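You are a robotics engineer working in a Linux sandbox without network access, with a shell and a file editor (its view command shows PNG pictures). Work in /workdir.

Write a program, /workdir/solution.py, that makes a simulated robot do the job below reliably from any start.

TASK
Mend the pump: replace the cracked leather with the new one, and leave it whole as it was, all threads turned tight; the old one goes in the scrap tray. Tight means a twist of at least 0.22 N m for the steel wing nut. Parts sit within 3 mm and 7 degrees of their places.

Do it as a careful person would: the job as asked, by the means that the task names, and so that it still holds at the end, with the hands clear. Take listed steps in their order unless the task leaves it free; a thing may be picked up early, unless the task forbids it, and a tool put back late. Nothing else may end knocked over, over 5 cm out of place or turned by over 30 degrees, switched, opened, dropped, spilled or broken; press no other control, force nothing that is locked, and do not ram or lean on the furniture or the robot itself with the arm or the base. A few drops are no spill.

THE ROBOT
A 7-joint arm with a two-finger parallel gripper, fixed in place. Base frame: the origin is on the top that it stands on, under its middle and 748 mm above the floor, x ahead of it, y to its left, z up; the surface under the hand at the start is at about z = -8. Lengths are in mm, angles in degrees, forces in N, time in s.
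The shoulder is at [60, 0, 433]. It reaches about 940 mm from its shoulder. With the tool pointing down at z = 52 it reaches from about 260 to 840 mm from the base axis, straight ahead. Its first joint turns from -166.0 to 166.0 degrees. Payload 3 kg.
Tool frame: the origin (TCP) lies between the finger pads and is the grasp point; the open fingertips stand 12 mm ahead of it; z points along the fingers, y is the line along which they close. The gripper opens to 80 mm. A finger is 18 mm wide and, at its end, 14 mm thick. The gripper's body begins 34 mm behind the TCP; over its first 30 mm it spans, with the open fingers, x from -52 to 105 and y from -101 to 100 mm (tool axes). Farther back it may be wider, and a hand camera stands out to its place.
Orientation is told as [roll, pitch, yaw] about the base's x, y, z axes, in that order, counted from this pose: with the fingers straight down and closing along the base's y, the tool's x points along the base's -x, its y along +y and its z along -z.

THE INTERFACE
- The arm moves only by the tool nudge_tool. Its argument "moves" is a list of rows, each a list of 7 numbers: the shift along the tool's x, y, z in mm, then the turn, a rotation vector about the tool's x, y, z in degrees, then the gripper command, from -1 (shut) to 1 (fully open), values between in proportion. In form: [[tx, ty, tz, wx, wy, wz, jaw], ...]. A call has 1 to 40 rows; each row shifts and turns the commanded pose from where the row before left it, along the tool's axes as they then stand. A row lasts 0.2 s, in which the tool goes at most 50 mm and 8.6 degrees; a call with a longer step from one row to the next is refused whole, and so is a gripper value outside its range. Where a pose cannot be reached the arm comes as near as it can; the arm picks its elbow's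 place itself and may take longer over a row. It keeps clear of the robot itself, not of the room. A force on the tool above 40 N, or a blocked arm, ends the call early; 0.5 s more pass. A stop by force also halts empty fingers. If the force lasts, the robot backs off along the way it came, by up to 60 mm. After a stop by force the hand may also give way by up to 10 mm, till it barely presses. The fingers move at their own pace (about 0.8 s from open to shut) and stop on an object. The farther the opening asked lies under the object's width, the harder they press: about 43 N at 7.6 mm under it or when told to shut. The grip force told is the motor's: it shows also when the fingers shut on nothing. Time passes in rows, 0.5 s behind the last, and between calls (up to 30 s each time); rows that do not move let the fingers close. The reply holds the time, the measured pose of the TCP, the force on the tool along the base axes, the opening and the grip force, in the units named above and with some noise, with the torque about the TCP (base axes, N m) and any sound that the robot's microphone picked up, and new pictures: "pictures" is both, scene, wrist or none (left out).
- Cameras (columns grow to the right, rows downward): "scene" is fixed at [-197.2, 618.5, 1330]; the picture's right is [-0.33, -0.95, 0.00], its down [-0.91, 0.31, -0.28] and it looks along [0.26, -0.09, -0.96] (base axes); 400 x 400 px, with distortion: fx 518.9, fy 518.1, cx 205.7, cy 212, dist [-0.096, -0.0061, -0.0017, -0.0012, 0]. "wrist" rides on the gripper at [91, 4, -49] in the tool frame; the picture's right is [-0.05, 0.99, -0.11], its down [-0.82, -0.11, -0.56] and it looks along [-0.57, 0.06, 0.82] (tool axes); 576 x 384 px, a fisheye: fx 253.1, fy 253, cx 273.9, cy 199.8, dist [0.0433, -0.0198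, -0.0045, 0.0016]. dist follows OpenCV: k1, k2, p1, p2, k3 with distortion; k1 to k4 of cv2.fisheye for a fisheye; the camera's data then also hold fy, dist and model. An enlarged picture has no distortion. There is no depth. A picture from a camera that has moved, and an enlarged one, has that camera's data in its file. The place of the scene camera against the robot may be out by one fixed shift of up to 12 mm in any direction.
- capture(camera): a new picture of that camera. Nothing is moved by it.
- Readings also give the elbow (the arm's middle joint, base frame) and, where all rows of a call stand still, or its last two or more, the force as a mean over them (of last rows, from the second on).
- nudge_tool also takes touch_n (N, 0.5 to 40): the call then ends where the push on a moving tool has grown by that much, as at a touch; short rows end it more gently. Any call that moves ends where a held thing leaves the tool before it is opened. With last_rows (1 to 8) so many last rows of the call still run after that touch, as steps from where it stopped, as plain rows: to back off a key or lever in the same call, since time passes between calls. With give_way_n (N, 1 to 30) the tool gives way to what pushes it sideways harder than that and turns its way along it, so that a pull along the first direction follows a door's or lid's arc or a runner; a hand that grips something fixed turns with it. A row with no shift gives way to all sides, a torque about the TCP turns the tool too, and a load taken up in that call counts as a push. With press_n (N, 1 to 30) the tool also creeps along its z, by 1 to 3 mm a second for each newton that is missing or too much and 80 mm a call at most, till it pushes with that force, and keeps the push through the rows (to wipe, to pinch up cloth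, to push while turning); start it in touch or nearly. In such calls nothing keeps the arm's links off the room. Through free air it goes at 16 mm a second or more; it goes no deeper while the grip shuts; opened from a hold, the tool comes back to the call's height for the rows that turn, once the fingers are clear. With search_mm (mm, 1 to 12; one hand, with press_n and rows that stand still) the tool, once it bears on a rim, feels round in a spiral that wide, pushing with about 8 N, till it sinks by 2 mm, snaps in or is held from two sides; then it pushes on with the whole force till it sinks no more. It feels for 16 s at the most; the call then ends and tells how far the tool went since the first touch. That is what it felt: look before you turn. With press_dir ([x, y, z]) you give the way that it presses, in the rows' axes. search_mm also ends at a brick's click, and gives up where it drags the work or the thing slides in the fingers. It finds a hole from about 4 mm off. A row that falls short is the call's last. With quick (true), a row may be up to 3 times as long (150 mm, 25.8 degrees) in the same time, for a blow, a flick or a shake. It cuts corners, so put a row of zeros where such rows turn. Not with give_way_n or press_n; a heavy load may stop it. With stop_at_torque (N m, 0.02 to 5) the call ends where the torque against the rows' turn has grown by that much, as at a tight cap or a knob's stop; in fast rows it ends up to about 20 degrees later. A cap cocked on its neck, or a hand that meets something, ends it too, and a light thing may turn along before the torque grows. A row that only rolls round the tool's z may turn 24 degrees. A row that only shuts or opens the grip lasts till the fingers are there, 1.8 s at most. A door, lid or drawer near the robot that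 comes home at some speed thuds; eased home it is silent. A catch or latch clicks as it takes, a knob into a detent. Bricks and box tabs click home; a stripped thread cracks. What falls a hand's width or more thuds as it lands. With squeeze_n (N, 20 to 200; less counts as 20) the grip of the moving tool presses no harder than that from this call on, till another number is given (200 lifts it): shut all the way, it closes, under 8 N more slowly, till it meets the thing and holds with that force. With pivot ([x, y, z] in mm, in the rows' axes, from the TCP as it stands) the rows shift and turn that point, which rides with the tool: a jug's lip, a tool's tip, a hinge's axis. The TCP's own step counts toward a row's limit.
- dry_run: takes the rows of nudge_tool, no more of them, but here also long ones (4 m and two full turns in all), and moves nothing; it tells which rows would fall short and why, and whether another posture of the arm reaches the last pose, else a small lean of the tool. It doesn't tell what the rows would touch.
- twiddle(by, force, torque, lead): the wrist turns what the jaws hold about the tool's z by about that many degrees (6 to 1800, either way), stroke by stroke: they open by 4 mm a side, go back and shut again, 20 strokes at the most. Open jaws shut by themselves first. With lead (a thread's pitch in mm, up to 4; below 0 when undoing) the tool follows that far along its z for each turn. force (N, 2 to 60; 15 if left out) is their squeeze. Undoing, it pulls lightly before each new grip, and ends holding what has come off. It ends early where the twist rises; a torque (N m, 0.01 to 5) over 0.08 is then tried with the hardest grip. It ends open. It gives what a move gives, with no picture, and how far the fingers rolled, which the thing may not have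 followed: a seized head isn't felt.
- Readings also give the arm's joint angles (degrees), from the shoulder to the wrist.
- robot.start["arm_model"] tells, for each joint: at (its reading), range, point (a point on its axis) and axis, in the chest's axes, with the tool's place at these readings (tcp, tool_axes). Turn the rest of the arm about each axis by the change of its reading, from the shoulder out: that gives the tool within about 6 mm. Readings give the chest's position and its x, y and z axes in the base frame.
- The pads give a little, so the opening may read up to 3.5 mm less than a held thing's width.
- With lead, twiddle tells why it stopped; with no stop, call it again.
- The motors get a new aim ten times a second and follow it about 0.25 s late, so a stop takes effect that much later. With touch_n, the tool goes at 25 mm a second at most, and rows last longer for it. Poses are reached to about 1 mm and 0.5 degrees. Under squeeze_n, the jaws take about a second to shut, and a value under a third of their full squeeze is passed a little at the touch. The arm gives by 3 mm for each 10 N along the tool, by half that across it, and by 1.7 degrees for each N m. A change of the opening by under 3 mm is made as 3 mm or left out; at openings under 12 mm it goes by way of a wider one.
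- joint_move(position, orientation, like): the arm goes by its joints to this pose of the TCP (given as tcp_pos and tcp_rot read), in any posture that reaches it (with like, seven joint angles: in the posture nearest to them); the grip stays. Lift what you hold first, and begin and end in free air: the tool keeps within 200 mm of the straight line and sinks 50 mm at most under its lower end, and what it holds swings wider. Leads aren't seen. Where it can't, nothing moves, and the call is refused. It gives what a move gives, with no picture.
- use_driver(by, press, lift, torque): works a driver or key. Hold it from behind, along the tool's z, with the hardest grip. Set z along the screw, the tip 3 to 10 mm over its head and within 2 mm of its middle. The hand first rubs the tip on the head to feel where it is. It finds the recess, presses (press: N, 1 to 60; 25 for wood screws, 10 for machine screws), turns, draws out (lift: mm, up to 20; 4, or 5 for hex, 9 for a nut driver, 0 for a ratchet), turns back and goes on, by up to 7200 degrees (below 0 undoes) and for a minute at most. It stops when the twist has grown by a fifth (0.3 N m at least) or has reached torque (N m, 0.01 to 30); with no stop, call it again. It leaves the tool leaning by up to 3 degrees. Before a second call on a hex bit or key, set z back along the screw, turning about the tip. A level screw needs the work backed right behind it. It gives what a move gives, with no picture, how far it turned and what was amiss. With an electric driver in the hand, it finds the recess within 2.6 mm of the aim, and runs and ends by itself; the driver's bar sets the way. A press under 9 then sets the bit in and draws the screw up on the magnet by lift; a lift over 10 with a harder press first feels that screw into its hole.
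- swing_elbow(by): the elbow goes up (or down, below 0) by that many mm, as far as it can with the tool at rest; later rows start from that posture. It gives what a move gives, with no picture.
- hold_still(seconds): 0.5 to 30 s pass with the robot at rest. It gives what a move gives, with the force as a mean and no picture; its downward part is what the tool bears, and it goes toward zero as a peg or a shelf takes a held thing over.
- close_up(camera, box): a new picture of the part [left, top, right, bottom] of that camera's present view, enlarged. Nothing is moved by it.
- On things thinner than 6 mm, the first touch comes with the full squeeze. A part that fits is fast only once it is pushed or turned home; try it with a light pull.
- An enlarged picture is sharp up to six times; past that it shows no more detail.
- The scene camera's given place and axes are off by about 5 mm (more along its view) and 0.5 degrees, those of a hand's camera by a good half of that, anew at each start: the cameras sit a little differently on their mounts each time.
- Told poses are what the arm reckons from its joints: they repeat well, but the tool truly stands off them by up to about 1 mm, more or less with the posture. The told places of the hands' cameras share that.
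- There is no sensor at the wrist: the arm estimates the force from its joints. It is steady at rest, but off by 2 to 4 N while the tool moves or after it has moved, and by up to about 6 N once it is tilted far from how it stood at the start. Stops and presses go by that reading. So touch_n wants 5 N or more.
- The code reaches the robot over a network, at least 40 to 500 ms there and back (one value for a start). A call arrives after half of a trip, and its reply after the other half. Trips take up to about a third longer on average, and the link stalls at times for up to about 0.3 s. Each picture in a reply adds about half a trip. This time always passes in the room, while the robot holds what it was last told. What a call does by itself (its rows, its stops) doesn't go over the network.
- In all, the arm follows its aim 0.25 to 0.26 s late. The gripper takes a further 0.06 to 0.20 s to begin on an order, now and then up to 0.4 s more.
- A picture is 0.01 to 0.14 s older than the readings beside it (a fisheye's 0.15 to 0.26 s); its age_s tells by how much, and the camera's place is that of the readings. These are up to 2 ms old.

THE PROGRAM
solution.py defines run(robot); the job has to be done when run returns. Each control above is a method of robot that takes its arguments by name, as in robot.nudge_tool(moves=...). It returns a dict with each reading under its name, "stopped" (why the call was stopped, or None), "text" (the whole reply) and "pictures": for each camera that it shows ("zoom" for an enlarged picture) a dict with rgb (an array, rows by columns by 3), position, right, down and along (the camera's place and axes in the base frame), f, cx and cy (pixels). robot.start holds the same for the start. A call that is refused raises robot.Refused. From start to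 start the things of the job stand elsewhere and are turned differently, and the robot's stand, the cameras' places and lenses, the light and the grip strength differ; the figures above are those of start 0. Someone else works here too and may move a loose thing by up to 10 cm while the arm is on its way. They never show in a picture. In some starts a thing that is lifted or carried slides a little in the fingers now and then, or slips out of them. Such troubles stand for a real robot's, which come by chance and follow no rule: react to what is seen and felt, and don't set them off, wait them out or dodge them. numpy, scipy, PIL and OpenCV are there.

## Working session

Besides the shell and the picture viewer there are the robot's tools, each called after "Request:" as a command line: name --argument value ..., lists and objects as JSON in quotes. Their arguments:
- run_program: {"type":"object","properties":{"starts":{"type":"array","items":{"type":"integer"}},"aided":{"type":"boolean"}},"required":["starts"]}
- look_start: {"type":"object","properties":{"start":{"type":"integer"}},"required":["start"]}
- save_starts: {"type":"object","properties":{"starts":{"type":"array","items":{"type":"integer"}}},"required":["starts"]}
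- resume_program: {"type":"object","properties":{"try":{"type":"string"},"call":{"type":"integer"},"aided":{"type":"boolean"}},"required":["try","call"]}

Start 0 reads:
clock: 0.0
tcp_pos: [274.5, 327.9, 383.2]
tcp_rot: [0.0, 0.0, 0.0]
force: [-0.1, 0.0, 0.0]
wrist_torque: [0.0, -0.01, 0.0]
opening: 79.9
grip_force: 0.1
joint angles: [55.4, -23.9, 1.4, 150.8, 0.7, 53.0, 56.3]
elbow: [29.1, -42.1, 754.8]
chest position: [-0.0, 0.0, 433.2]
chest axes: [[1.0, -0.0003, 0.0], [0.0003, 1.0, 0.0], [0.0, 0.0, 1.0]]
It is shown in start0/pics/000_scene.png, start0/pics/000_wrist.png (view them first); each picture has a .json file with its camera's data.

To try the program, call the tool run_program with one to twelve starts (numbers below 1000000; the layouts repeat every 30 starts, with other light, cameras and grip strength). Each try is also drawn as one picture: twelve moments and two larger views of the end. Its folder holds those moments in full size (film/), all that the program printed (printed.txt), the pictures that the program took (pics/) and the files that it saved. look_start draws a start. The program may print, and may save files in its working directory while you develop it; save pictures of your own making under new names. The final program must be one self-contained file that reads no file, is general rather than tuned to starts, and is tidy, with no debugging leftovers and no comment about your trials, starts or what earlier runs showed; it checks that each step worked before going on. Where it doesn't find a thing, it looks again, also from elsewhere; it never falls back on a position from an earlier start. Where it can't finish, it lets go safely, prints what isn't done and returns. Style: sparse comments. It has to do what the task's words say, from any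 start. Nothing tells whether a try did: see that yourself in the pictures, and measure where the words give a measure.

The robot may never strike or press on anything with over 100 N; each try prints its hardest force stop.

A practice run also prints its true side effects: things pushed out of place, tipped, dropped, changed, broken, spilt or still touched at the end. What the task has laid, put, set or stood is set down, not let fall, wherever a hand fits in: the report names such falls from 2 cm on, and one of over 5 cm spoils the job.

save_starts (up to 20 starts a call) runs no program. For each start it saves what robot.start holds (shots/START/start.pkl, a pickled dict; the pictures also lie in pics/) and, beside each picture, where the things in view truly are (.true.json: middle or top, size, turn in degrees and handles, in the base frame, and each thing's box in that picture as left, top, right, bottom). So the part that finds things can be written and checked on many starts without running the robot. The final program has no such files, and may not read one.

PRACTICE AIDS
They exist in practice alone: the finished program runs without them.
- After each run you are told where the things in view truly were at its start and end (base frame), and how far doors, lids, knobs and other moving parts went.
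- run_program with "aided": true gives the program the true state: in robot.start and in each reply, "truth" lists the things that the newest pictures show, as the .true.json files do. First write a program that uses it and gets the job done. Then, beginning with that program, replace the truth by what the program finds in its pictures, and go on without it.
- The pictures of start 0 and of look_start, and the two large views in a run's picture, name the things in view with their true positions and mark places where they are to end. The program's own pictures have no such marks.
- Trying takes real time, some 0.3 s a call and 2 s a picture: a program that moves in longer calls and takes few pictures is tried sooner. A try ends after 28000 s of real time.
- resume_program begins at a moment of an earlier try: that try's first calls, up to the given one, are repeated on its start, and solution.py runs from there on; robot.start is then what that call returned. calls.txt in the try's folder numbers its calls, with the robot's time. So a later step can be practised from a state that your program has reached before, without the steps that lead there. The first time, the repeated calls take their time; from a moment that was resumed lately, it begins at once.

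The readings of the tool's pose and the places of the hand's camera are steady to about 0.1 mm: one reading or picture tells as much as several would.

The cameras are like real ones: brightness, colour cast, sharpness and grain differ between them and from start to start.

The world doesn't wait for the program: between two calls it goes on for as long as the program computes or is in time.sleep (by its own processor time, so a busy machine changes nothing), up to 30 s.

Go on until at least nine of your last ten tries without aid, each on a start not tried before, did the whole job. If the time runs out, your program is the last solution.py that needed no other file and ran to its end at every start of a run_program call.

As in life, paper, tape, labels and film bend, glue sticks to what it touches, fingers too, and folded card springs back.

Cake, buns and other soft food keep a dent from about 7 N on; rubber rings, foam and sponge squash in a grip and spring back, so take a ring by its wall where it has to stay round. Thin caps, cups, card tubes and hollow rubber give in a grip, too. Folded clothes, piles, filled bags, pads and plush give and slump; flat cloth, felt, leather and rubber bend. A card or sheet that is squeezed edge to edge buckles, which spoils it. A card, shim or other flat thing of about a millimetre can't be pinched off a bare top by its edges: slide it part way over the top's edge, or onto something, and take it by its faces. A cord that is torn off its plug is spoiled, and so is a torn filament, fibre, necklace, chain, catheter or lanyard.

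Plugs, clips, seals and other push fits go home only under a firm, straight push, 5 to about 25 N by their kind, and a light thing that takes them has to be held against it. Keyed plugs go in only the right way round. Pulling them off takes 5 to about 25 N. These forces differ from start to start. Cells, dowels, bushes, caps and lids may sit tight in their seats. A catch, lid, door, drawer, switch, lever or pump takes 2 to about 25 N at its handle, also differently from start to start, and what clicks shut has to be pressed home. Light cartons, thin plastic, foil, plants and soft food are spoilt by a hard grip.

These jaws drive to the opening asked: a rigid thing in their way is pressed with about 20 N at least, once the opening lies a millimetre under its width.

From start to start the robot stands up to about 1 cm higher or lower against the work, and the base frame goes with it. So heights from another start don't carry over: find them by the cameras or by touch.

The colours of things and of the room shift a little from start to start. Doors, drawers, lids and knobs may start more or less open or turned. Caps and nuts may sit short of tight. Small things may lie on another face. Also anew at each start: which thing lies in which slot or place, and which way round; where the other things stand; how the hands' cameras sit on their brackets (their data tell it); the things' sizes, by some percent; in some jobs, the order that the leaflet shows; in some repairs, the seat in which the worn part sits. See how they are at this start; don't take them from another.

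```bash
cd /workdir; ls -laR . | head -50; cat start0/pics/*.json; nproc; free -g; python3 -c "import cv2, scipy, numpy; print(cv2.__version__, scipy.__version__, numpy.__version__)"
```

```text
.:
total 16
drwxr-xr-x  4 agent agent 4096 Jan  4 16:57 .
drwxr-xr-x 22 root  root  4096 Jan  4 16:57 ..
drwxr-xr-x  2 agent agent 4096 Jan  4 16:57 pics
drwxr-xr-x  3 agent agent 4096 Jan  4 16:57 start0

./pics:
total 8
drwxr-xr-x 2 agent agent 4096 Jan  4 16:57 .
drwxr-xr-x 4 agent agent 4096 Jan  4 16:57 ..

./start0:
total 12
drwxr-xr-x 3 agent agent 4096 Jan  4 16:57 .
drwxr-xr-x 4 agent agent 4096 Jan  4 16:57 ..
drwxr-xr-x 2 agent agent 4096 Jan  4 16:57 pics

./start0/pics:
total 560
drwxr-xr-x 2 agent agent   4096 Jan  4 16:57 .
drwxr-xr-x 3 agent agent   4096 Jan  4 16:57 ..
-rw-r--r-- 1 agent agent    277 Jan  1  1970 000_scene.json
-rw-r--r-- 1 agent agent 232934 Jan  1  1970 000_scene.png
-rw-r--r-- 1 agent agent    272 Jan  1  1970 000_wrist.json
-rw-r--r-- 1 agent agent 322477 Jan  1  1970 000_wrist.png
{"position": [-197.2, 618.5, 1330.0], "right": [-0.3267, -0.9451, 0.0], "down": [-0.9077, 0.3137, -0.2787], "along": [0.2635, -0.0911, -0.9604], "f": 518.9, "cx": 205.7, "cy": 212.0, "fy": 518.1, "dist": [-0.096, -0.0061, -0.0017, -0.0012, 0], "model": "radial", "age_s": 0.02}{"position": [183.1, 331.7, 432.4], "right": [0.0511, 0.9922, 0.1133], "down": [0.8191, -0.1065, 0.5636], "along": [0.5714, 0.0639, -0.8182], "f": 253.1, "cx": 273.9, "cy": 199.8, "fy": 253.0, "dist": [0.0433, -0.0198, -0.0045, 0.0016], "model": "fisheye", "age_s": 0.186}2
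               total        used        free      shared  buff/cache   available
Mem:               3           0           3           0           0           3
Swap:              0           0           0
4.12.0 1.16.1 2.3.5
```

View /workdir/start0/pics/000_scene.png

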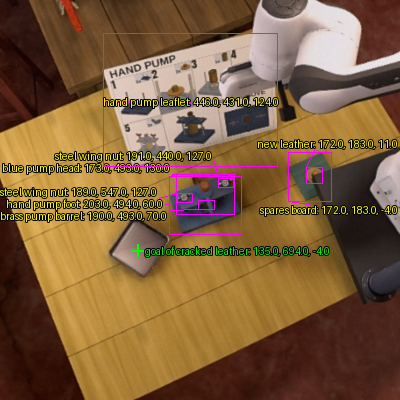

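View /workdir/start0/pics/000_wrist.png

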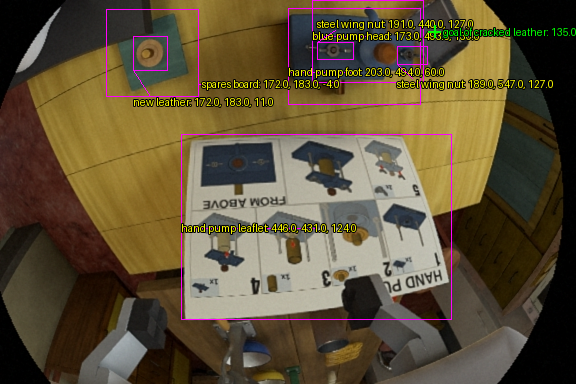

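Request:
save_starts --starts '[0,1,2,3,4,5,6,7,8,9,10,11,12,13,14,15,16,17,18,19]'

```text
shots/0: start.pkl, pics/000_scene.true.json, pics/000_wrist.true.json
shots/1: start.pkl, pics/000_scene.true.json, pics/000_wrist.true.json
shots/2: start.pkl, pics/000_scene.true.json, pics/000_wrist.true.json
shots/3: start.pkl, pics/000_scene.true.json, pics/000_wrist.true.json
shots/4: start.pkl, pics/000_scene.true.json, pics/000_wrist.true.json
shots/5: start.pkl, pics/000_scene.true.json, pics/000_wrist.true.json
shots/6: start.pkl, pics/000_scene.true.json, pics/000_wrist.true.json
shots/7: start.pkl, pics/000_scene.true.json, pics/000_wrist.true.json
shots/8: start.pkl, pics/000_scene.true.json, pics/000_wrist.true.json
shots/9: start.pkl, pics/000_scene.true.json, pics/000_wrist.true.json
shots/10: start.pkl, pics/000_scene.true.json, pics/000_wrist.true.json
shots/11: start.pkl, pics/000_scene.true.json, pics/000_wrist.true.json
shots/12: start.pkl, pics/000_scene.true.json, pics/000_wrist.true.json
shots/13: start.pkl, pics/000_scene.true.json, pics/000_wrist.true.json
shots/14: start.pkl, pics/000_scene.true.json, pics/000_wrist.true.json
shots/15: start.pkl, pics/000_scene.true.json, pics/000_wrist.true.json
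shots/16: start.pkl, pics/000_scene.true.json, pics/000_wrist.true.json
shots/17: start.pkl, pics/000_scene.true.json, pics/000_wrist.true.json
shots/18: start.pkl, pics/000_scene.true.json, pics/000_wrist.true.json
shots/19: start.pkl, pics/000_scene.true.json, pics/000_wrist.true.json
```

```bash
cd /workdir; ls shots shots/0 shots/0/*; cat shots/0/pics/*.true.json
```

```text
shots/0/start.pkl

shots:
0
1
10
11
12
13
14
15
16
17
18
19
2
3
4
5
6
7
8
9

shots/0:
pics
start.pkl

shots/0/pics:
000_scene.json
000_scene.png
000_scene.true.json
000_wrist.json
000_wrist.png
000_wrist.true.json
{"time_s": 0.0, "things": [{"name": "hand pump foot", "centre": [203.0, 494.0, 60.0], "size": [167.0, 137.0, 137.0], "yaw": -89.0, "tilt": 0, "foot_top_z": [-8.0, 128.0], "box": [169, 176, 241, 234]}, {"name": "new leather", "centre": [172.0, 183.0, 11.0], "size": [46.0, 46.0, 20.0], "yaw": -84.0, "tilt": 0, "foot_top_z": [1.0, 21.0], "box": [306, 167, 322, 183]}, {"name": "brass pump barrel", "centre": [190.0, 493.0, 70.0], "size": [46.0, 46.0, 74.0], "yaw": -89.0, "tilt": 0, "foot_top_z": [32.0, 107.0], "box": [198, 200, 214, 209]}, {"name": "blue pump head", "centre": [173.0, 493.0, 130.0], "size": [137.0, 84.0, 72.0], "yaw": -89.0, "tilt": 0, "foot_top_z": [94.0, 166.0], "box": [176, 174, 234, 214]}, {"name": "steel wing nut", "centre": [189.0, 547.0, 127.0], "size": [39.0, 17.0, 20.0], "yaw": -89.0, "tilt": 0, "foot_top_z": [116.0, 137.0], "box": [177, 193, 192, 202]}, {"name": "steel wing nut", "centre": [191.0, 440.0, 127.0], "size": [39.0, 17.0, 20.0], "yaw": -89.0, "tilt": 0, "foot_top_z": [116.0, 137.0], "box": [218, 178, 233, 187]}, {"name": "scrap", "top": [135.0, 694.0, -4.0], "size": [120.0, 113.0], "yaw": -51.0}, {"name": "hand pump leaflet", "centre": [446.0, 431.0, 124.0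], "size": [420.0, 193.0, 265.0], "yaw": -93.0, "tilt": 0, "foot_top_z": [-8.0, 257.0], "box": [103, 33, 277, 166]}, {"name": "spares board", "centre": [172.0, 183.0, -4.0], "size": [106.0, 106.0, 9.0], "yaw": -84.0, "tilt": 0, "foot_top_z": [-8.0, 1.0], "box": [288, 152, 331, 201]}]}{"time_s": 0.0, "things": [{"name": "hand pump foot", "centre": [203.0, 494.0, 60.0], "size": [167.0, 137.0, 137.0], "yaw": -89.0, "tilt": 0, "foot_top_z": [-8.0, 128.0], "box": [288, 8, 420, 104]}, {"name": "new leather", "centre": [172.0, 183.0, 11.0], "size": [46.0, 46.0, 20.0], "yaw": -84.0, "tilt": 0, "foot_top_z": [1.0, 21.0], "box": [133, 36, 167, 70]}, {"name": "brass pump barrel", "centre": [190.0, 493.0, 70.0], "size": [46.0, 46.0, 74.0], "yaw": -89.0, "tilt": 0, "foot_top_z": [32.0, 107.0]}, {"name": "blue pump head", "centre": [173.0, 493.0, 130.0], "size": [137.0, 84.0, 72.0], "yaw": -89.0, "tilt": 0, "foot_top_z": [94.0, 166.0], "box": [312, 0, 423, 82]}, {"name": "steel wing nut", "centre": [189.0, 547.0, 127.0], "size": [39.0, 17.0, 20.0], "yaw": -89.0, "tilt": 0, "foot_top_z": [116.0, 137.0], "box": [397, 46, 427, 64]}, {"name": "steel wing nut", "centre": [191.0, 440.0, 127.0], "size": [39.0, 17.0, 20.0], "yaw": -89.0, "tilt": 0, "foot_top_z": [116.0, 137.0], "box": [317, 42, 353, 59]}, {"name": "scrap", "top": [135.0, 694.0, -4.0], "size": [120.0, 113.0], "yaw": -51.0}, {"name": "hand pump leaflet", "centre": [446.0, 431.0, 124.0], "size": [420.0, 193.0, 265.0], "yaw": -93.0, "tilt": 0, "foot_top_z": [-8.0, 257.0], "box": [181, 134, 451, 319]}, {"name": "spares board", "centre": [172.0, 183.0, -4.0], "size": [106.0, 106.0, 9.0], "yaw": -84.0, "tilt": 0, "foot_top_z": [-8.0, 1.0], "box": [106, 9, 198, 96]}]}
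```

```bash
cd /workdir; cat > show_starts.py <<'E'
import json,pickle,sys,numpy as np
for s in range(20):
    st=pickle.load(open(f'shots/{s}/start.pkl','rb'))
    print('==',s,st['tcp_pos'],st['tcp_rot'],st['pictures']['scene']['position'])
    seen={}
    for c in('scene','wrist'):
        for t in json.load(open(f'shots/{s}/pics/000_{c}.true.json'))['things']:
            k=(t['name'],tuple(t.get('centre',t.get('top'))))
            seen[k]=t
    for k,t in seen.items(): print('   ',k,t['size'],t['yaw'],t.get('tilt'),t.get('foot_top_z'))
E
python3 show_starts.py | head -130; python3 -c "
import pickle
st=pickle.load(open('shots/0/start.pkl','rb'))
for k,v in st.items():
    if k=='pictures':
        for c,p in v.items(): print(c,{a:(b if a!='rgb' else b.shape) for a,b in p.items()})
    else: print(k,repr(v))
"
```

```text
== 0 [274.5, 327.9, 383.2] [0.0, 0.0, 0.0] [-197.2  618.5 1330. ]
    ('hand pump foot', (203.0, 494.0, 60.0)) [167.0, 137.0, 137.0] -89.0 0 [-8.0, 128.0]
    ('new leather', (172.0, 183.0, 11.0)) [46.0, 46.0, 20.0] -84.0 0 [1.0, 21.0]
    ('brass pump barrel', (190.0, 493.0, 70.0)) [46.0, 46.0, 74.0] -89.0 0 [32.0, 107.0]
    ('blue pump head', (173.0, 493.0, 130.0)) [137.0, 84.0, 72.0] -89.0 0 [94.0, 166.0]
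    ('steel wing nut', (189.0, 547.0, 127.0)) [39.0, 17.0, 20.0] -89.0 0 [116.0, 137.0]
    ('steel wing nut', (191.0, 440.0, 127.0)) [39.0, 17.0, 20.0] -89.0 0 [116.0, 137.0]
    ('scrap', (135.0, 694.0, -4.0)) [120.0, 113.0] -51.0 None None
    ('hand pump leaflet', (446.0, 431.0, 124.0)) [420.0, 193.0, 265.0] -93.0 0 [-8.0, 257.0]
    ('spares board', (172.0, 183.0, -4.0)) [106.0, 106.0, 9.0] -84.0 0 [-8.0, 1.0]
== 1 [291.6, 365.6, 419.2] [0.0, 0.2, 0.0] [-491.2  533.3  725.8]
    ('hand pump foot', (225.0, 459.0, 63.0)) [167.0, 137.0, 137.0] -126.0 0 [-5.0, 132.0]
    ('new leather', (-11.0, 255.0, 14.0)) [46.0, 46.0, 20.0] -134.0 0 [4.0, 24.0]
    ('brass pump barrel', (214.0, 467.0, 73.0)) [46.0, 46.0, 74.0] -126.0 0 [36.0, 110.0]
    ('blue pump head', (201.0, 477.0, 133.0)) [137.0, 84.0, 72.0] -126.0 0 [97.0, 169.0]
    ('steel wing nut', (246.0, 510.0, 130.0)) [39.0, 17.0, 20.0] -126.0 0 [120.0, 140.0]
    ('steel wing nut', (183.0, 423.0, 130.0)) [39.0, 17.0, 20.0] -126.0 0 [120.0, 140.0]
    ('scrap', (386.0, 601.0, -1.0)) [122.0, 111.0] -121.0 None None
    ('hand pump leaflet', (486.0, 312.0, 128.0)) [420.0, 193.0, 265.0] -158.0 0 [-5.0, 260.0]
== 2 [-13.7, 485.2, 430.4] [0.0, 0.0, 0.0] [ -10.1  405.  1004.1]
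    ('hand pump foot', (294.0, 424.0, 70.0)) [173.0, 142.0, 142.0] -80.0 0 [-1.0, 141.0]
    ('new leather', (222.0, 132.0, 19.0)) [48.0, 48.0, 21.0] -92.0 0 [9.0, 30.0]
    ('brass pump barrel', (280.0, 421.0, 80.0)) [48.0, 48.0, 77.0] -80.0 0 [41.0, 118.0]
    ('blue pump head', (263.0, 418.0, 142.0)) [142.0, 87.0, 75.0] -80.0 0 [105.0, 180.0]
    ('steel wing nut', (271.0, 476.0, 139.0)) [40.0, 17.0, 21.0] -80.0 0 [128.0, 149.0]
    ('steel wing nut', (290.0, 366.0, 139.0)) [40.0, 17.0, 21.0] -80.0 0 [128.0, 149.0]
    ('scrap', (233.0, 621.0, 3.0)) [117.0, 101.0] -84.0 None None
== 3 [243.8, 365.6, 346.5] [0.1, 0.0, -0.2] [-109.6  451.8  988.9]
    ('hand pump foot', (172.0, 490.0, 63.0)) [174.0, 143.0, 143.0] -141.0 0 [-8.0, 134.0]
    ('new leather', (-74.0, 302.0, 12.0)) [48.0, 48.0, 21.0] -136.0 0 [1.0, 23.0]
    ('brass pump barrel', (163.0, 501.0, 73.0)) [48.0, 48.0, 77.0] -141.0 0 [34.0, 112.0]
    ('blue pump head', (152.0, 515.0, 136.0)) [143.0, 88.0, 75.0] -142.0 0 [98.0, 174.0]
    ('steel wing nut', (207.0, 536.0, 132.0)) [41.0, 17.0, 21.0] -141.0 0 [122.0, 143.0]
    ('steel wing nut', (119.0, 466.0, 132.0)) [41.0, 17.0, 21.0] -141.0 0 [122.0, 143.0]
    ('scrap', (298.0, 621.0, -4.0)) [127.0, 107.0] -141.0 None None
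    ('hand pump leaflet', (382.0, 319.0, 124.0)) [420.0, 193.0, 265.0] -121.0 0 [-8.0, 257.0]
    ('scrap tray', (298.0, 621.0, 5.0)) [134.0, 113.0, 27.0] -141.0 0 [-8.0, 19.0]
== 4 [351.7, -418.2, 430.8] [0.0, 0.0, 0.1] [481.7  85.1 985.3]
    ('hand pump foot', (389.0, -276.0, 70.0)) [183.0, 150.0, 149.0] 129.0 0 [-5.0, 145.0]
    ('new leather', (228.0, -21.0, 15.0)) [51.0, 51.0, 22.0] 130.0 0 [4.0, 27.0]
    ('brass pump barrel', (400.0, -267.0, 81.0)) [51.0, 51.0, 81.0] 129.0 0 [40.0, 121.0]
    ('blue pump head', (414.0, -255.0, 147.0)) [150.0, 92.0, 79.0] 129.0 0 [107.0, 186.0]
    ('steel wing nut', (437.0, -312.0, 143.0)) [43.0, 18.0, 22.0] 129.0 0 [132.0, 154.0]
    ('steel wing nut', (362.0, -221.0, 143.0)) [43.0, 18.0, 22.0] 129.0 0 [132.0, 154.0]
    ('scrap', (548.0, -423.0, 0.0)) [125.0, 111.0] 122.0 None None
    ('hand pump leaflet', (210.0, -446.0, 128.0)) [420.0, 193.0, 265.0] 121.0 0 [-5.0, 261.0]
== 5 [527.4, 120.7, 361.9] [0.0, 0.1, 0.0] [ 461.2  493.6 1013.9]
    ('hand pump foot', (379.0, 234.0, 76.0)) [185.0, 152.0, 152.0] -179.0 0 [0.0, 151.0]
    ('new leather', (68.0, 276.0, 20.0)) [52.0, 52.0, 23.0] -178.0 0 [9.0, 32.0]
    ('brass pump barrel', (378.0, 249.0, 86.0)) [52.0, 52.0, 82.0] -179.0 0 [45.0, 127.0]
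    ('blue pump head', (378.0, 267.0, 153.0)) [152.0, 93.0, 80.0] -179.0 0 [113.0, 193.0]
    ('steel wing nut', (438.0, 250.0, 149.0)) [43.0, 19.0, 23.0] -179.0 0 [138.0, 161.0]
    ('steel wing nut', (319.0, 247.0, 149.0)) [43.0, 19.0, 23.0] -179.0 0 [138.0, 161.0]
    ('scrap', (569.0, 257.0, 4.0)) [133.0, 99.0] 174.0 None None
    ('hand pump leaflet', (441.0, -31.0, 132.0)) [420.0, 193.0, 265.0] 170.0 0 [0.0, 265.0]
    ('scrap tray', (569.0, 257.0, 15.0)) [140.0, 105.0, 30.0] 174.0 0 [0.0, 30.0]
== 6 [330.7, 259.7, 367.4] [0.0, 0.0, 0.1] [ 314.   314.1 1028.9]
    ('hand pump foot', (553.0, 132.0, 64.0)) [169.0, 139.0, 138.0] -157.0 0 [-5.0, 134.0]
    ('new leather', (300.0, -29.0, 14.0)) [47.0, 47.0, 21.0] -134.0 0 [4.0, 24.0]
    ('brass pump barrel', (548.0, 145.0, 74.0)) [47.0, 47.0, 75.0] -157.0 0 [37.0, 112.0]
    ('blue pump head', (541.0, 160.0, 135.0)) [139.0, 85.0, 73.0] -157.0 0 [99.0, 172.0]
    ('steel wing nut', (598.0, 166.0, 132.0)) [39.0, 17.0, 21.0] -157.0 0 [121.0, 142.0]
    ('steel wing nut', (498.0, 123.0, 132.0)) [39.0, 17.0, 21.0] -157.0 0 [121.0, 142.0]
    ('scrap', (701.0, 349.0, -1.0)) [119.0, 110.0] -148.0 None None
== 7 [421.4, -64.9, 411.8] [0.0, 0.0, 0.0] [1090.7  359.5  762. ]
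    ('hand pump foot', (493.0, 197.0, 72.0)) [194.0, 160.0, 159.0] 172.0 0 [-8.0, 151.0]
    ('new leather', (187.0, 251.0, 13.0)) [54.0, 54.0, 24.0] 178.0 0 [1.0, 25.0]
    ('brass pump barrel', (495.0, 212.0, 83.0)) [54.0, 54.0, 86.0] 172.0 0 [40.0, 126.0]
    ('blue pump head', (498.0, 232.0, 153.0)) [160.0, 98.0, 84.0] 172.0 0 [111.0, 195.0]
    ('steel wing nut', (557.0, 204.0, 149.0)) [45.0, 19.0, 24.0] 172.0 0 [137.0, 161.0]
    ('steel wing nut', (433.0, 221.0, 149.0)) [45.0, 19.0, 24.0] 172.0 0 [137.0, 161.0]
    ('scrap', (725.0, 203.0, -4.0)) [118.0, 105.0] 156.0 None None
    ('hand pump leaflet', (534.0, -54.0, 125.0)) [420.0, 193.0, 265.0] 165.0 0 [-8.0, 258.0]
== 8 [246.2, -446.1, 345.9] [0.0, 0.0, 0.0] [566.7  45.5 992.8]
    ('hand pump foot', (386.0, -312.0, 73.0)) [195.0, 160.0, 159.0] 123.0 0 [-6.0, 153.0]
    ('new leather', (251.0, -19.0, 14.0)) [54.0, 54.0, 24.0] 130.0 0 [2.0, 26.0]
    ('brass pump barrel', (399.0, -304.0, 85.0)) [54.0, 54.0, 87.0] 123.0 0 [41.0, 128.0]
    ('blue pump head', (415.0, -293.0, 155.0)) [160.0, 98.0, 84.0] 123.0 0 [113.0, 197.0]
    ('steel wing nut', (433.0, -357.0, 151.0)) [45.0, 19.0, 24.0] 123.0 0 [139.0, 163.0]
    ('steel wing nut', (365.0, -251.0, 151.0)) [45.0, 19.0, 24.0] 123.0 0 [139.0, 163.0]
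    ('scrap', (585.0, -452.0, -2.0)) [119.0, 99.0] 111.0 None None
    ('hand pump leaflet', (214.0, -438.0, 126.0)) [420.0, 193.0, 265.0] 132.0 0 [-6.0, 259.0]
== 9 [109.8, -502.4, 423.9] [0.0, 0.0, 0.1] [ 820.5 -765.6  646.2]
    ('hand pump foot', (73.0, -569.0, 70.0)) [193.0, 159.0, 158.0] 126.0 0 [-9.0, 149.0]
    ('new leather', (-58.0, -284.0, 12.0)) [54.0, 54.0, 24.0] 128.0 0 [0.0, 24.0]
    ('brass pump barrel', (85.0, -560.0, 81.0)) [54.0, 54.0, 86.0] 126.0 0 [38.0, 124.0]
    ('blue pump head', (101.0, -548.0, 151.0)) [159.0, 97.0, 84.0] 126.0 0 [109.0, 193.0]
    ('steel wing nut', (121.0, -610.0, 147.0)) [45.0, 19.0, 24.0] 126.0 0 [135.0, 159.0]
    ('steel wing nut', (48.0, -509.0, 147.0)) [45.0, 19.0, 24.0] 126.0 0 [135.0, 159.0]
    ('scrap', (264.0, -738.0, -5.0)) [116.0, 99.0] 152.0 None None
== 10 [300.2, 275.6, 409.8] [0.1, -0.1, 0.0] [ 143.9  659.6 1008.8]
    ('hand pump foot', (297.0, 414.0, 65.0)) [171.0, 140.0, 140.0] -133.0 0 [-5.0, 135.0]
    ('new leather', (29.0, 236.0, 14.0)) [47.0, 47.0, 21.0] -134.0 0 [4.0, 25.0]
    ('brass pump barrel', (287.0, 423.0, 75.0)) [47.0, 47.0, 76.0] -133.0 0 [37.0, 113.0]
    ('blue pump head', (274.0, 435.0, 136.0)) [140.0, 86.0, 74.0] -133.0 0 [99.0, 173.0]
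    ('steel wing nut', (324.0, 463.0, 133.0)) [40.0, 17.0, 21.0] -133.0 0 [122.0, 143.0]
    ('steel wing nut', (249.0, 383.0, 133.0)) [40.0, 17.0, 21.0] -133.0 0 [122.0, 143.0]
    ('scrap', (416.0, 558.0, -1.0)) [134.0, 107.0] -128.0 None None
    ('hand pump leaflet', (404.0, 202.0, 128.0)) [420.0, 193.0, 265.0] -137.0 0 [-5.0, 261.0]
== 11 [289.6, 321.9, 421.4] [0.1, 0.0, -0.1] [544.  442.1 992.5]
    ('hand pump foot', (464.0, 25.0, 72.0)) [191.0, 157.0, 156.0] 172.0 0 [-6.0, 150.0]
    ('new leather', (175.0, 107.0, 14.0)) [53.0, 53.0, 23.0] 178.0 0 [2.0, 25.0]
    ('brass pump barrel', (466.0, 40.0, 83.0)) [53.0, 53.0, 85.0] 172.0 0 [40.0, 125.0]
    ('blue pump head', (469.0, 59.0, 152.0)) [157.0, 96.0, 83.0] 172.0 0 [110.0, 193.0]
    ('steel wing nut', (527.0, 31.0, 148.0)) [45.0, 19.0, 23.0] 172.0 0 [136.0, 160.0]
    ('steel wing nut', (405.0, 48.0, 148.0)) [45.0, 19.0, 23.0] 172.0 0 [136.0, 160.0]
    ('scrap', (713.0, 70.0, -2.0)) [115.0, 97.0] -174.0 None None
== 12 [215.9, 429.7, 351.8] [0.0, -0.1, 0.3] [-1043.5   674.6  1238.5]
    ('hand pump foot', (201.0, 406.0, 69.0)) [176.0, 145.0, 144.0] -144.0 0 [-3.0, 141.0]
    ('new leather', (-75.0, 274.0, 17.0)) [49.0, 49.0, 22.0] -139.0 0 [6.0, 27.0]
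    ('brass pump barrel', (194.0, 417.0, 79.0)) [49.0, 49.0, 78.0] -144.0 0 [40.0, 118.0]
    ('blue pump head', (183.0, 432.0, 143.0)) [145.0, 88.0, 76.0] -144.0 0 [105.0, 181.0]
    ('steel wing nut', (240.0, 450.0, 139.0)) [41.0, 18.0, 22.0] -144.0 0 [129.0, 150.0]
    ('steel wing nut', (147.0, 384.0, 139.0)) [41.0, 18.0, 22.0] -144.0 0 [129.0, 150.0]
    ('scrap', (329.0, 583.0, 1.0)) [126.0, 103.0] -175.0 None None
    ('hand pump leaflet', (386.0, 254.0, 130.0)) [420.0, 193.0, 265.0] -150.0 0 [-3.0, 262.0]
    ('scrap tray', (329.0, 583.0, 10.0)) [132.0, 109.0, 26.0] -175.0 0 [-3.0, 23.0]
== 13 [92.1, 443.4, 419.8] [0.0, 0.0, 0.0] [ -75.5  866.5 1324.7]
    ('hand pump foot', (174.0, 468.0, 64.0)) [174.0, 143.0, 143.0] -121.0 0 [-7.0, 136.0]
    ('new leather', (-49.0, 272.0, 12.0)) [48.0, 48.0, 21.0] -131.0 0 [1.0, 23.0]
    ('brass pump barrel', (162.0, 475.0, 74.0)) [48.0, 48.0, 77.0] -121.0 0 [35.0, 113.0]
    ('blue pump head', (147.0, 485.0, 137.0)) [143.0, 88.0, 76.0] -121.0 0 [99.0, 175.0]
    ('steel wing nut', (192.0, 523.0, 134.0)) [41.0, 17.0, 21.0] -121.0 0 [123.0, 144.0]
    ('steel wing nut', (133.0, 427.0, 134.0)) [41.0, 17.0, 21.0] -121.0 0 [123.0, 144.0]
    ('scrap', (335.0, 631.0, -3.0)) [115.0, 109.0] -152.0 None None
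== 14 [247.0, 454.1, 390.6] [0.0, 0.0, 0.0] [ -31.4  650.3 1011.8]
    ('hand pump foot', (164.0, 481.0, 63.0)) [169.0, 139.0, 138.0] -127.0 0 [-6.0, 133.0]
    ('new leather', (-41.0, 289.0, 13.0)) [47.0, 47.0, 21.0] -127.0 0 [3.0, 24.0]
    ('brass pump barrel', (153.0, 489.0, 73.0)) [47.0, 47.0, 75.0] -127.0 0 [35.0, 111.0]
    ('blue pump head', (139.0, 500.0, 134.0)) [139.0, 85.0, 73.0] -127.0 0 [97.0, 171.0]
stopped None
text 'clock: 0.0\ntcp_pos: [274.5, 327.9, 383.2]\ntcp_rot: [0.0, 0.0, 0.0]\nforce: [-0.1, 0.0, 0.0]\nwrist_torque: [0.0, -0.01, 0.0]\nopening: 79.9\ngrip_force: 0.1\njoint angles: [55.4, -23.9, 1.4, 150.8, 0.7, 53.0, 56.3]\nelbow: [29.1, -42.1, 754.8]\nchest position: [-0.0, 0.0, 433.2]\nchest axes: [[1.0, -0.0003, 0.0], [0.0003, 1.0, 0.0], [0.0, 0.0, 1.0]]'
clock 0.0
tcp_pos [274.5, 327.9, 383.2]
tcp_rot [0.0, 0.0, 0.0]
force [-0.1, 0.0, 0.0]
wrist_torque [0.0, -0.01, 0.0]
opening 79.9
grip_force 0.1
joint angles [55.4, -23.9, 1.4, 150.8, 0.7, 53.0, 56.3]
elbow [29.1, -42.1, 754.8]
chest position [-0.0, 0.0, 433.2]
chest axes [[1.0, -0.0003, 0.0], [0.0003, 1.0, 0.0], [0.0, 0.0, 1.0]]
scene {'position': array([-197.2,  618.5, 1330. ]), 'right': array([-0.3267, -0.9451,  0.    ]), 'down': array([-0.9077,  0.3137, -0.2787]), 'along': array([ 0.2635, -0.0911, -0.9604]), 'f': 518.9, 'cx': 205.7, 'cy': 212.0, 'fy': 518.1, 'dist': array([-0.096 , -0.0061, -0.0017, -0.0012,  0.    ]), 'model': 'radial', 'age_s': 0.02, 'rgb': (400, 400, 3)}
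wrist {'position': array([183.1, 331.7, 432.4]), 'right': array([0.0511, 0.9922, 0.1133]), 'down': array([ 0.8191, -0.1065,  0.5636]), 'along': array([ 0.5714,  0.0639, -0.8182]), 'f': 253.1, 'cx': 273.9, 'cy': 199.8, 'fy': 253.0, 'dist': array([ 0.0433, -0.0198, -0.0045,  0.0016]), 'model': 'fisheye', 'age_s': 0.186, 'rgb': (384, 576, 3)}
arm_model {'at': [55.41, -23.87, 1.41, 150.84, 0.73, 53.04, 56.28], 'range': [[-164.0, 164.0], [-99.0, 99.0], [-164.0, 164.0], [6.0, 174.0], [-164.0, 164.0], [-33.0, 179.0], [-209.0, 119.0]], 'point': [[60.0, 0.0, 0.0], [60.0, 0.0, 0.0], [-12.6, -105.3, 289.0], [28.5, -42.0, 322.4], [225.6, 254.9, 157.4], [225.6, 254.9, 157.4], [274.5, 328.1, 50.4]], 'axis': [[0.0, 0.0, 1.0], [-0.8232, 0.5677, 0.0], [-0.2297, -0.3332, 0.9145], [-0.8358, 0.549, -0.01], [0.4437, 0.6645, -0.6014], [-0.8316, 0.5554, 0.0002], [-0.0002, 0.0, -1.0]], 'slides': [False, False, False, False, False, False, False], 'tcp': [274.4, 328.1, -49.6], 'tool_axes': [[-1.0, 0.0004, 0.0002], [0.0004, 1.0, 0.0], [-0.0002, 0.0, -1.0]]}
```

Request:
save_starts --starts '[20,21,22,23,24,25,26,27,28,29]'

```text
shots/20: start.pkl, pics/000_scene.true.json, pics/000_wrist.true.json
shots/21: start.pkl, pics/000_scene.true.json, pics/000_wrist.true.json
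shots/22: start.pkl, pics/000_scene.true.json, pics/000_wrist.true.json
shots/23: start.pkl, pics/000_scene.true.json, pics/000_wrist.true.json
shots/24: start.pkl, pics/000_scene.true.json, pics/000_wrist.true.json
shots/25: start.pkl, pics/000_scene.true.json, pics/000_wrist.true.json
shots/26: start.pkl, pics/000_scene.true.json, pics/000_wrist.true.json
shots/27: start.pkl, pics/000_scene.true.json, pics/000_wrist.true.json
shots/28: start.pkl, pics/000_scene.true.json, pics/000_wrist.true.json
shots/29: start.pkl, pics/000_scene.true.json, pics/000_wrist.true.json
```

```bash
cd /workdir; mkdir -p v; python3 - <<'E'
from PIL import Image
for k in range(2):
    W=Image.new('RGB',(2000,1200))
    for i in range(15):
        W.paste(Image.open(f'shots/{k*15+i}/pics/000_scene.png'),((i%5)*400,(i//5)*400))
    W.save(f'v/scenes{k}.png')
E
python3 - <<'E'
import json,pickle,sys,numpy as np
for s in range(30):
    st=pickle.load(open(f'/workdir/shots/{s}/start.pkl','rb'))
    seen={}
    for c in('scene','wrist'):
        for t in json.load(open(f'/workdir/shots/{s}/pics/000_{c}.true.json'))['things']:
            seen[t['name']]=t
    b=np.array(seen['brass pump barrel']['centre']) if 'brass pump barrel' in seen else None
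    f=seen['hand pump foot']; a=np.radians(f['yaw']); R=np.array([[np.cos(a),np.sin(a)],[-np.sin(a),np.cos(a)]])
    def rel(n):
        if n not in seen: return None
        t=seen[n]; p=np.array(t.get('centre',t.get('top')))
        return tuple(int(x) for x in R@(p-b)[:2]),int(np.hypot(*p[:2])),int((t['yaw']-f['yaw']+180)%360-180)
    p=st['pictures']['scene']
    print(s,b,int(np.hypot(*b[:2])),f['yaw'],f['size'][0],'L',rel('new leather'),'S',rel('scrap'),'F',rel('hand pump leaflet'),'base',(R@-b[:2]).astype(int),p['rgb'].shape[:2],p['f'], [n for n in seen if n not in('hand pump foot','new leather','brass pump barrel','blue pump head','steel wing nut','scrap','scrap tray','hand pump leaflet','spares board')])
E
```

```text
0 [190. 493.  70.] 528 -89.0 167.0 L ((309, -23), 251, 5) S ((-201, -51), 707, 38) F ((66, 254), 620, -4) base [ 489 -198] (400, 400) 518.9 []
1 [214. 467.  73.] 513 -126.0 167.0 L ((303, -57), 255, -8) S ((-209, 60), 714, 5) F ((-34, 311), 577, -32) base [503 101] (400, 400) 434.7 []
2 [280. 421.  80.] 505 -80.0 173.0 L ((274, -107), 258, -12) S ((-205, -11), 663, -4) F None base [ 365 -348] (400, 400) 496.5 []
3 [163. 501.  73.] 526 -141.0 174.0 L ((309, 5), 310, 5) S ((-180, -8), 688, 0) F ((-55, 279), 497, 20) base [441 286] (400, 400) 464.5 []
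4 [ 400. -267.   81.] 480 129.0 183.0 L ((299, -21), 228, 1) S ((-214, -16), 692, -7) F ((-19, 260), 492, -8) base [459 142] (400, 400) 447.7 []
5 [378. 249.  86.] 452 -179.0 185.0 L ((309, -32), 284, 1) S ((-191, -4), 624, -7) F ((-58, 281), 442, -11) base [382 242] (400, 400) 432.3 []
6 [548. 145.  74.] 566 -157.0 169.0 L ((296, 63), 301, 23) S ((-220, -128), 783, 9) F None base [561 -80] (400, 400) 441.2 []
7 [495. 212.  83.] 538 172.0 194.0 L ((310, 4), 313, 6) S ((-229, -23), 752, -16) F ((-75, 257), 536, -7) base [460 278] (400, 400) 402.9 []
8 [ 399. -304.   85.] 501 123.0 195.0 L ((319, -31), 251, 7) S ((-225, -75), 739, -12) F ((-11, 228), 487, 9) base [472 169] (400, 400) 427.0 []
9 [  85. -560.   81.] 566 126.0 193.0 L ((307, -46), 289, 2) S ((-249, -40), 783, 26) F None base [ 503 -260] (400, 400) 431.3 []
10 [287. 423.  75.] 511 -133.0 171.0 L ((312, -61), 237, -1) S ((-186, 2), 696, 5) F ((81, 236), 451, -4) base [505  78] (400, 400) 492.8 []
11 [466.  40.  83.] 467 172.0 191.0 L ((297, -25), 205, 6) S ((-240, -64), 716, 14) F None base [455 104] (400, 400) 467.3 []
12 [194. 417.  79.] 459 -144.0 176.0 L ((301, -42), 284, 5) S ((-206, -54), 669, -31) F ((-59, 244), 462, -6) base [402 223] (400, 400) 493.7 []
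13 [162. 475.  74.] 501 -121.0 174.0 L ((282, -76), 276, -10) S ((-222, 67), 714, -31) F None base [490 105] (400, 400) 508.7 []
14 [153. 489.  73.] 512 -127.0 169.0 L ((276, -34), 291, 0) S ((-254, 18), 752, 1) F ((3, 265), 487, -16) base [482 172] (400, 400) 396.1 []
15 [209. 475.  80.] 518 -134.0 183.0 L ((296, -33), 285, -2) S ((-224, -3), 734, -11) F ((-5, 224), 494, -5) base [486 179] (400, 400) 458.3 []
16 [170. 502.  73.] 530 -121.0 175.0 L ((319, -47), 255, -2) S ((-205, 27), 728, 3) F ((74, 251), 464, -20) base [517 112] (400, 400) 408.9 []
17 [204. 371.  86.] 423 -84.0 187.0 L ((314, -20), 223, -2) S ((-200, -25), 589, 17) F ((136, 233), 519, 7) base [ 347 -241] (400, 400) 503.6 []
18 [239. 428.  75.] 490 -135.0 173.0 L ((300, -65), 262, 2) S ((-199, -55), 697, 27) F None base [471 133] (400, 400) 483.0 []
19 [172. 455.  81.] 486 -118.0 190.0 L ((290, -124), 267, -11) S ((-225, 20), 708, 12) F None base [482  61] (400, 400) 493.7 []
20 [228. 447.  88.] 501 -125.0 194.0 L ((303, -77), 243, -7) S ((-225, 38), 723, 1) F ((21, 232), 502, -6) base [496  69] (400, 400) 518.9 []
21 [ 197. -438.   87.] 480 102.0 194.0 L ((272, -117), 294, -15) S ((-221, 25), 695, -48) F ((142, 226), 350, -18) base [469 101] (400, 400) 482.3 []
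22 [465. 160.  80.] 491 -143.0 186.0 L ((300, 14), 236, 8) S ((-214, -35), 691, 17) F ((24, 271), 613, -4) base [ 467 -152] (400, 400) 467.9 []
23 [157. 475.  77.] 500 -145.0 182.0 L ((311, 38), 275, 7) S ((-211, -66), 713, 14) F None base [401 299] (400, 400) 508.7 []
24 [210. 444.  77.] 491 -135.0 176.0 L ((311, -23), 241, 11) S ((-213, -70), 716, 8) F ((-48, 217), 513, 1) base [462 165] (400, 400) 498.6 []
25 [289. 466.  77.] 548 -139.0 171.0 L ((329, 4), 249, -2) S ((-209, 24), 746, -6) F None base [523 162] (400, 400) 498.6 []
26 [261. 327.  76.] 418 -65.0 179.0 L ((251, -183), 202, -29) S ((-204, 97), 613, -28) F ((131, 208), 586, -30) base [ 186 -374] (400, 400) 513.7 []
27 [452. 101.  80.] 463 -174.0 180.0 L ((272, -87), 234, -13) S ((-223, 43), 683, -29) F None base [460  53] (400, 400) 483.1 []
28 [223. 454.  84.] 505 -134.0 190.0 L ((283, -9), 257, 0) S ((-207, 45), 697, 32) F None base [481 154] (400, 400) 477.6 []
29 [101. 464.  77.] 474 -136.0 179.0 L ((305, 14), 264, 6) S ((-225, -32), 687, -15) F None base [394 263] (400, 400) 399.7 []
```

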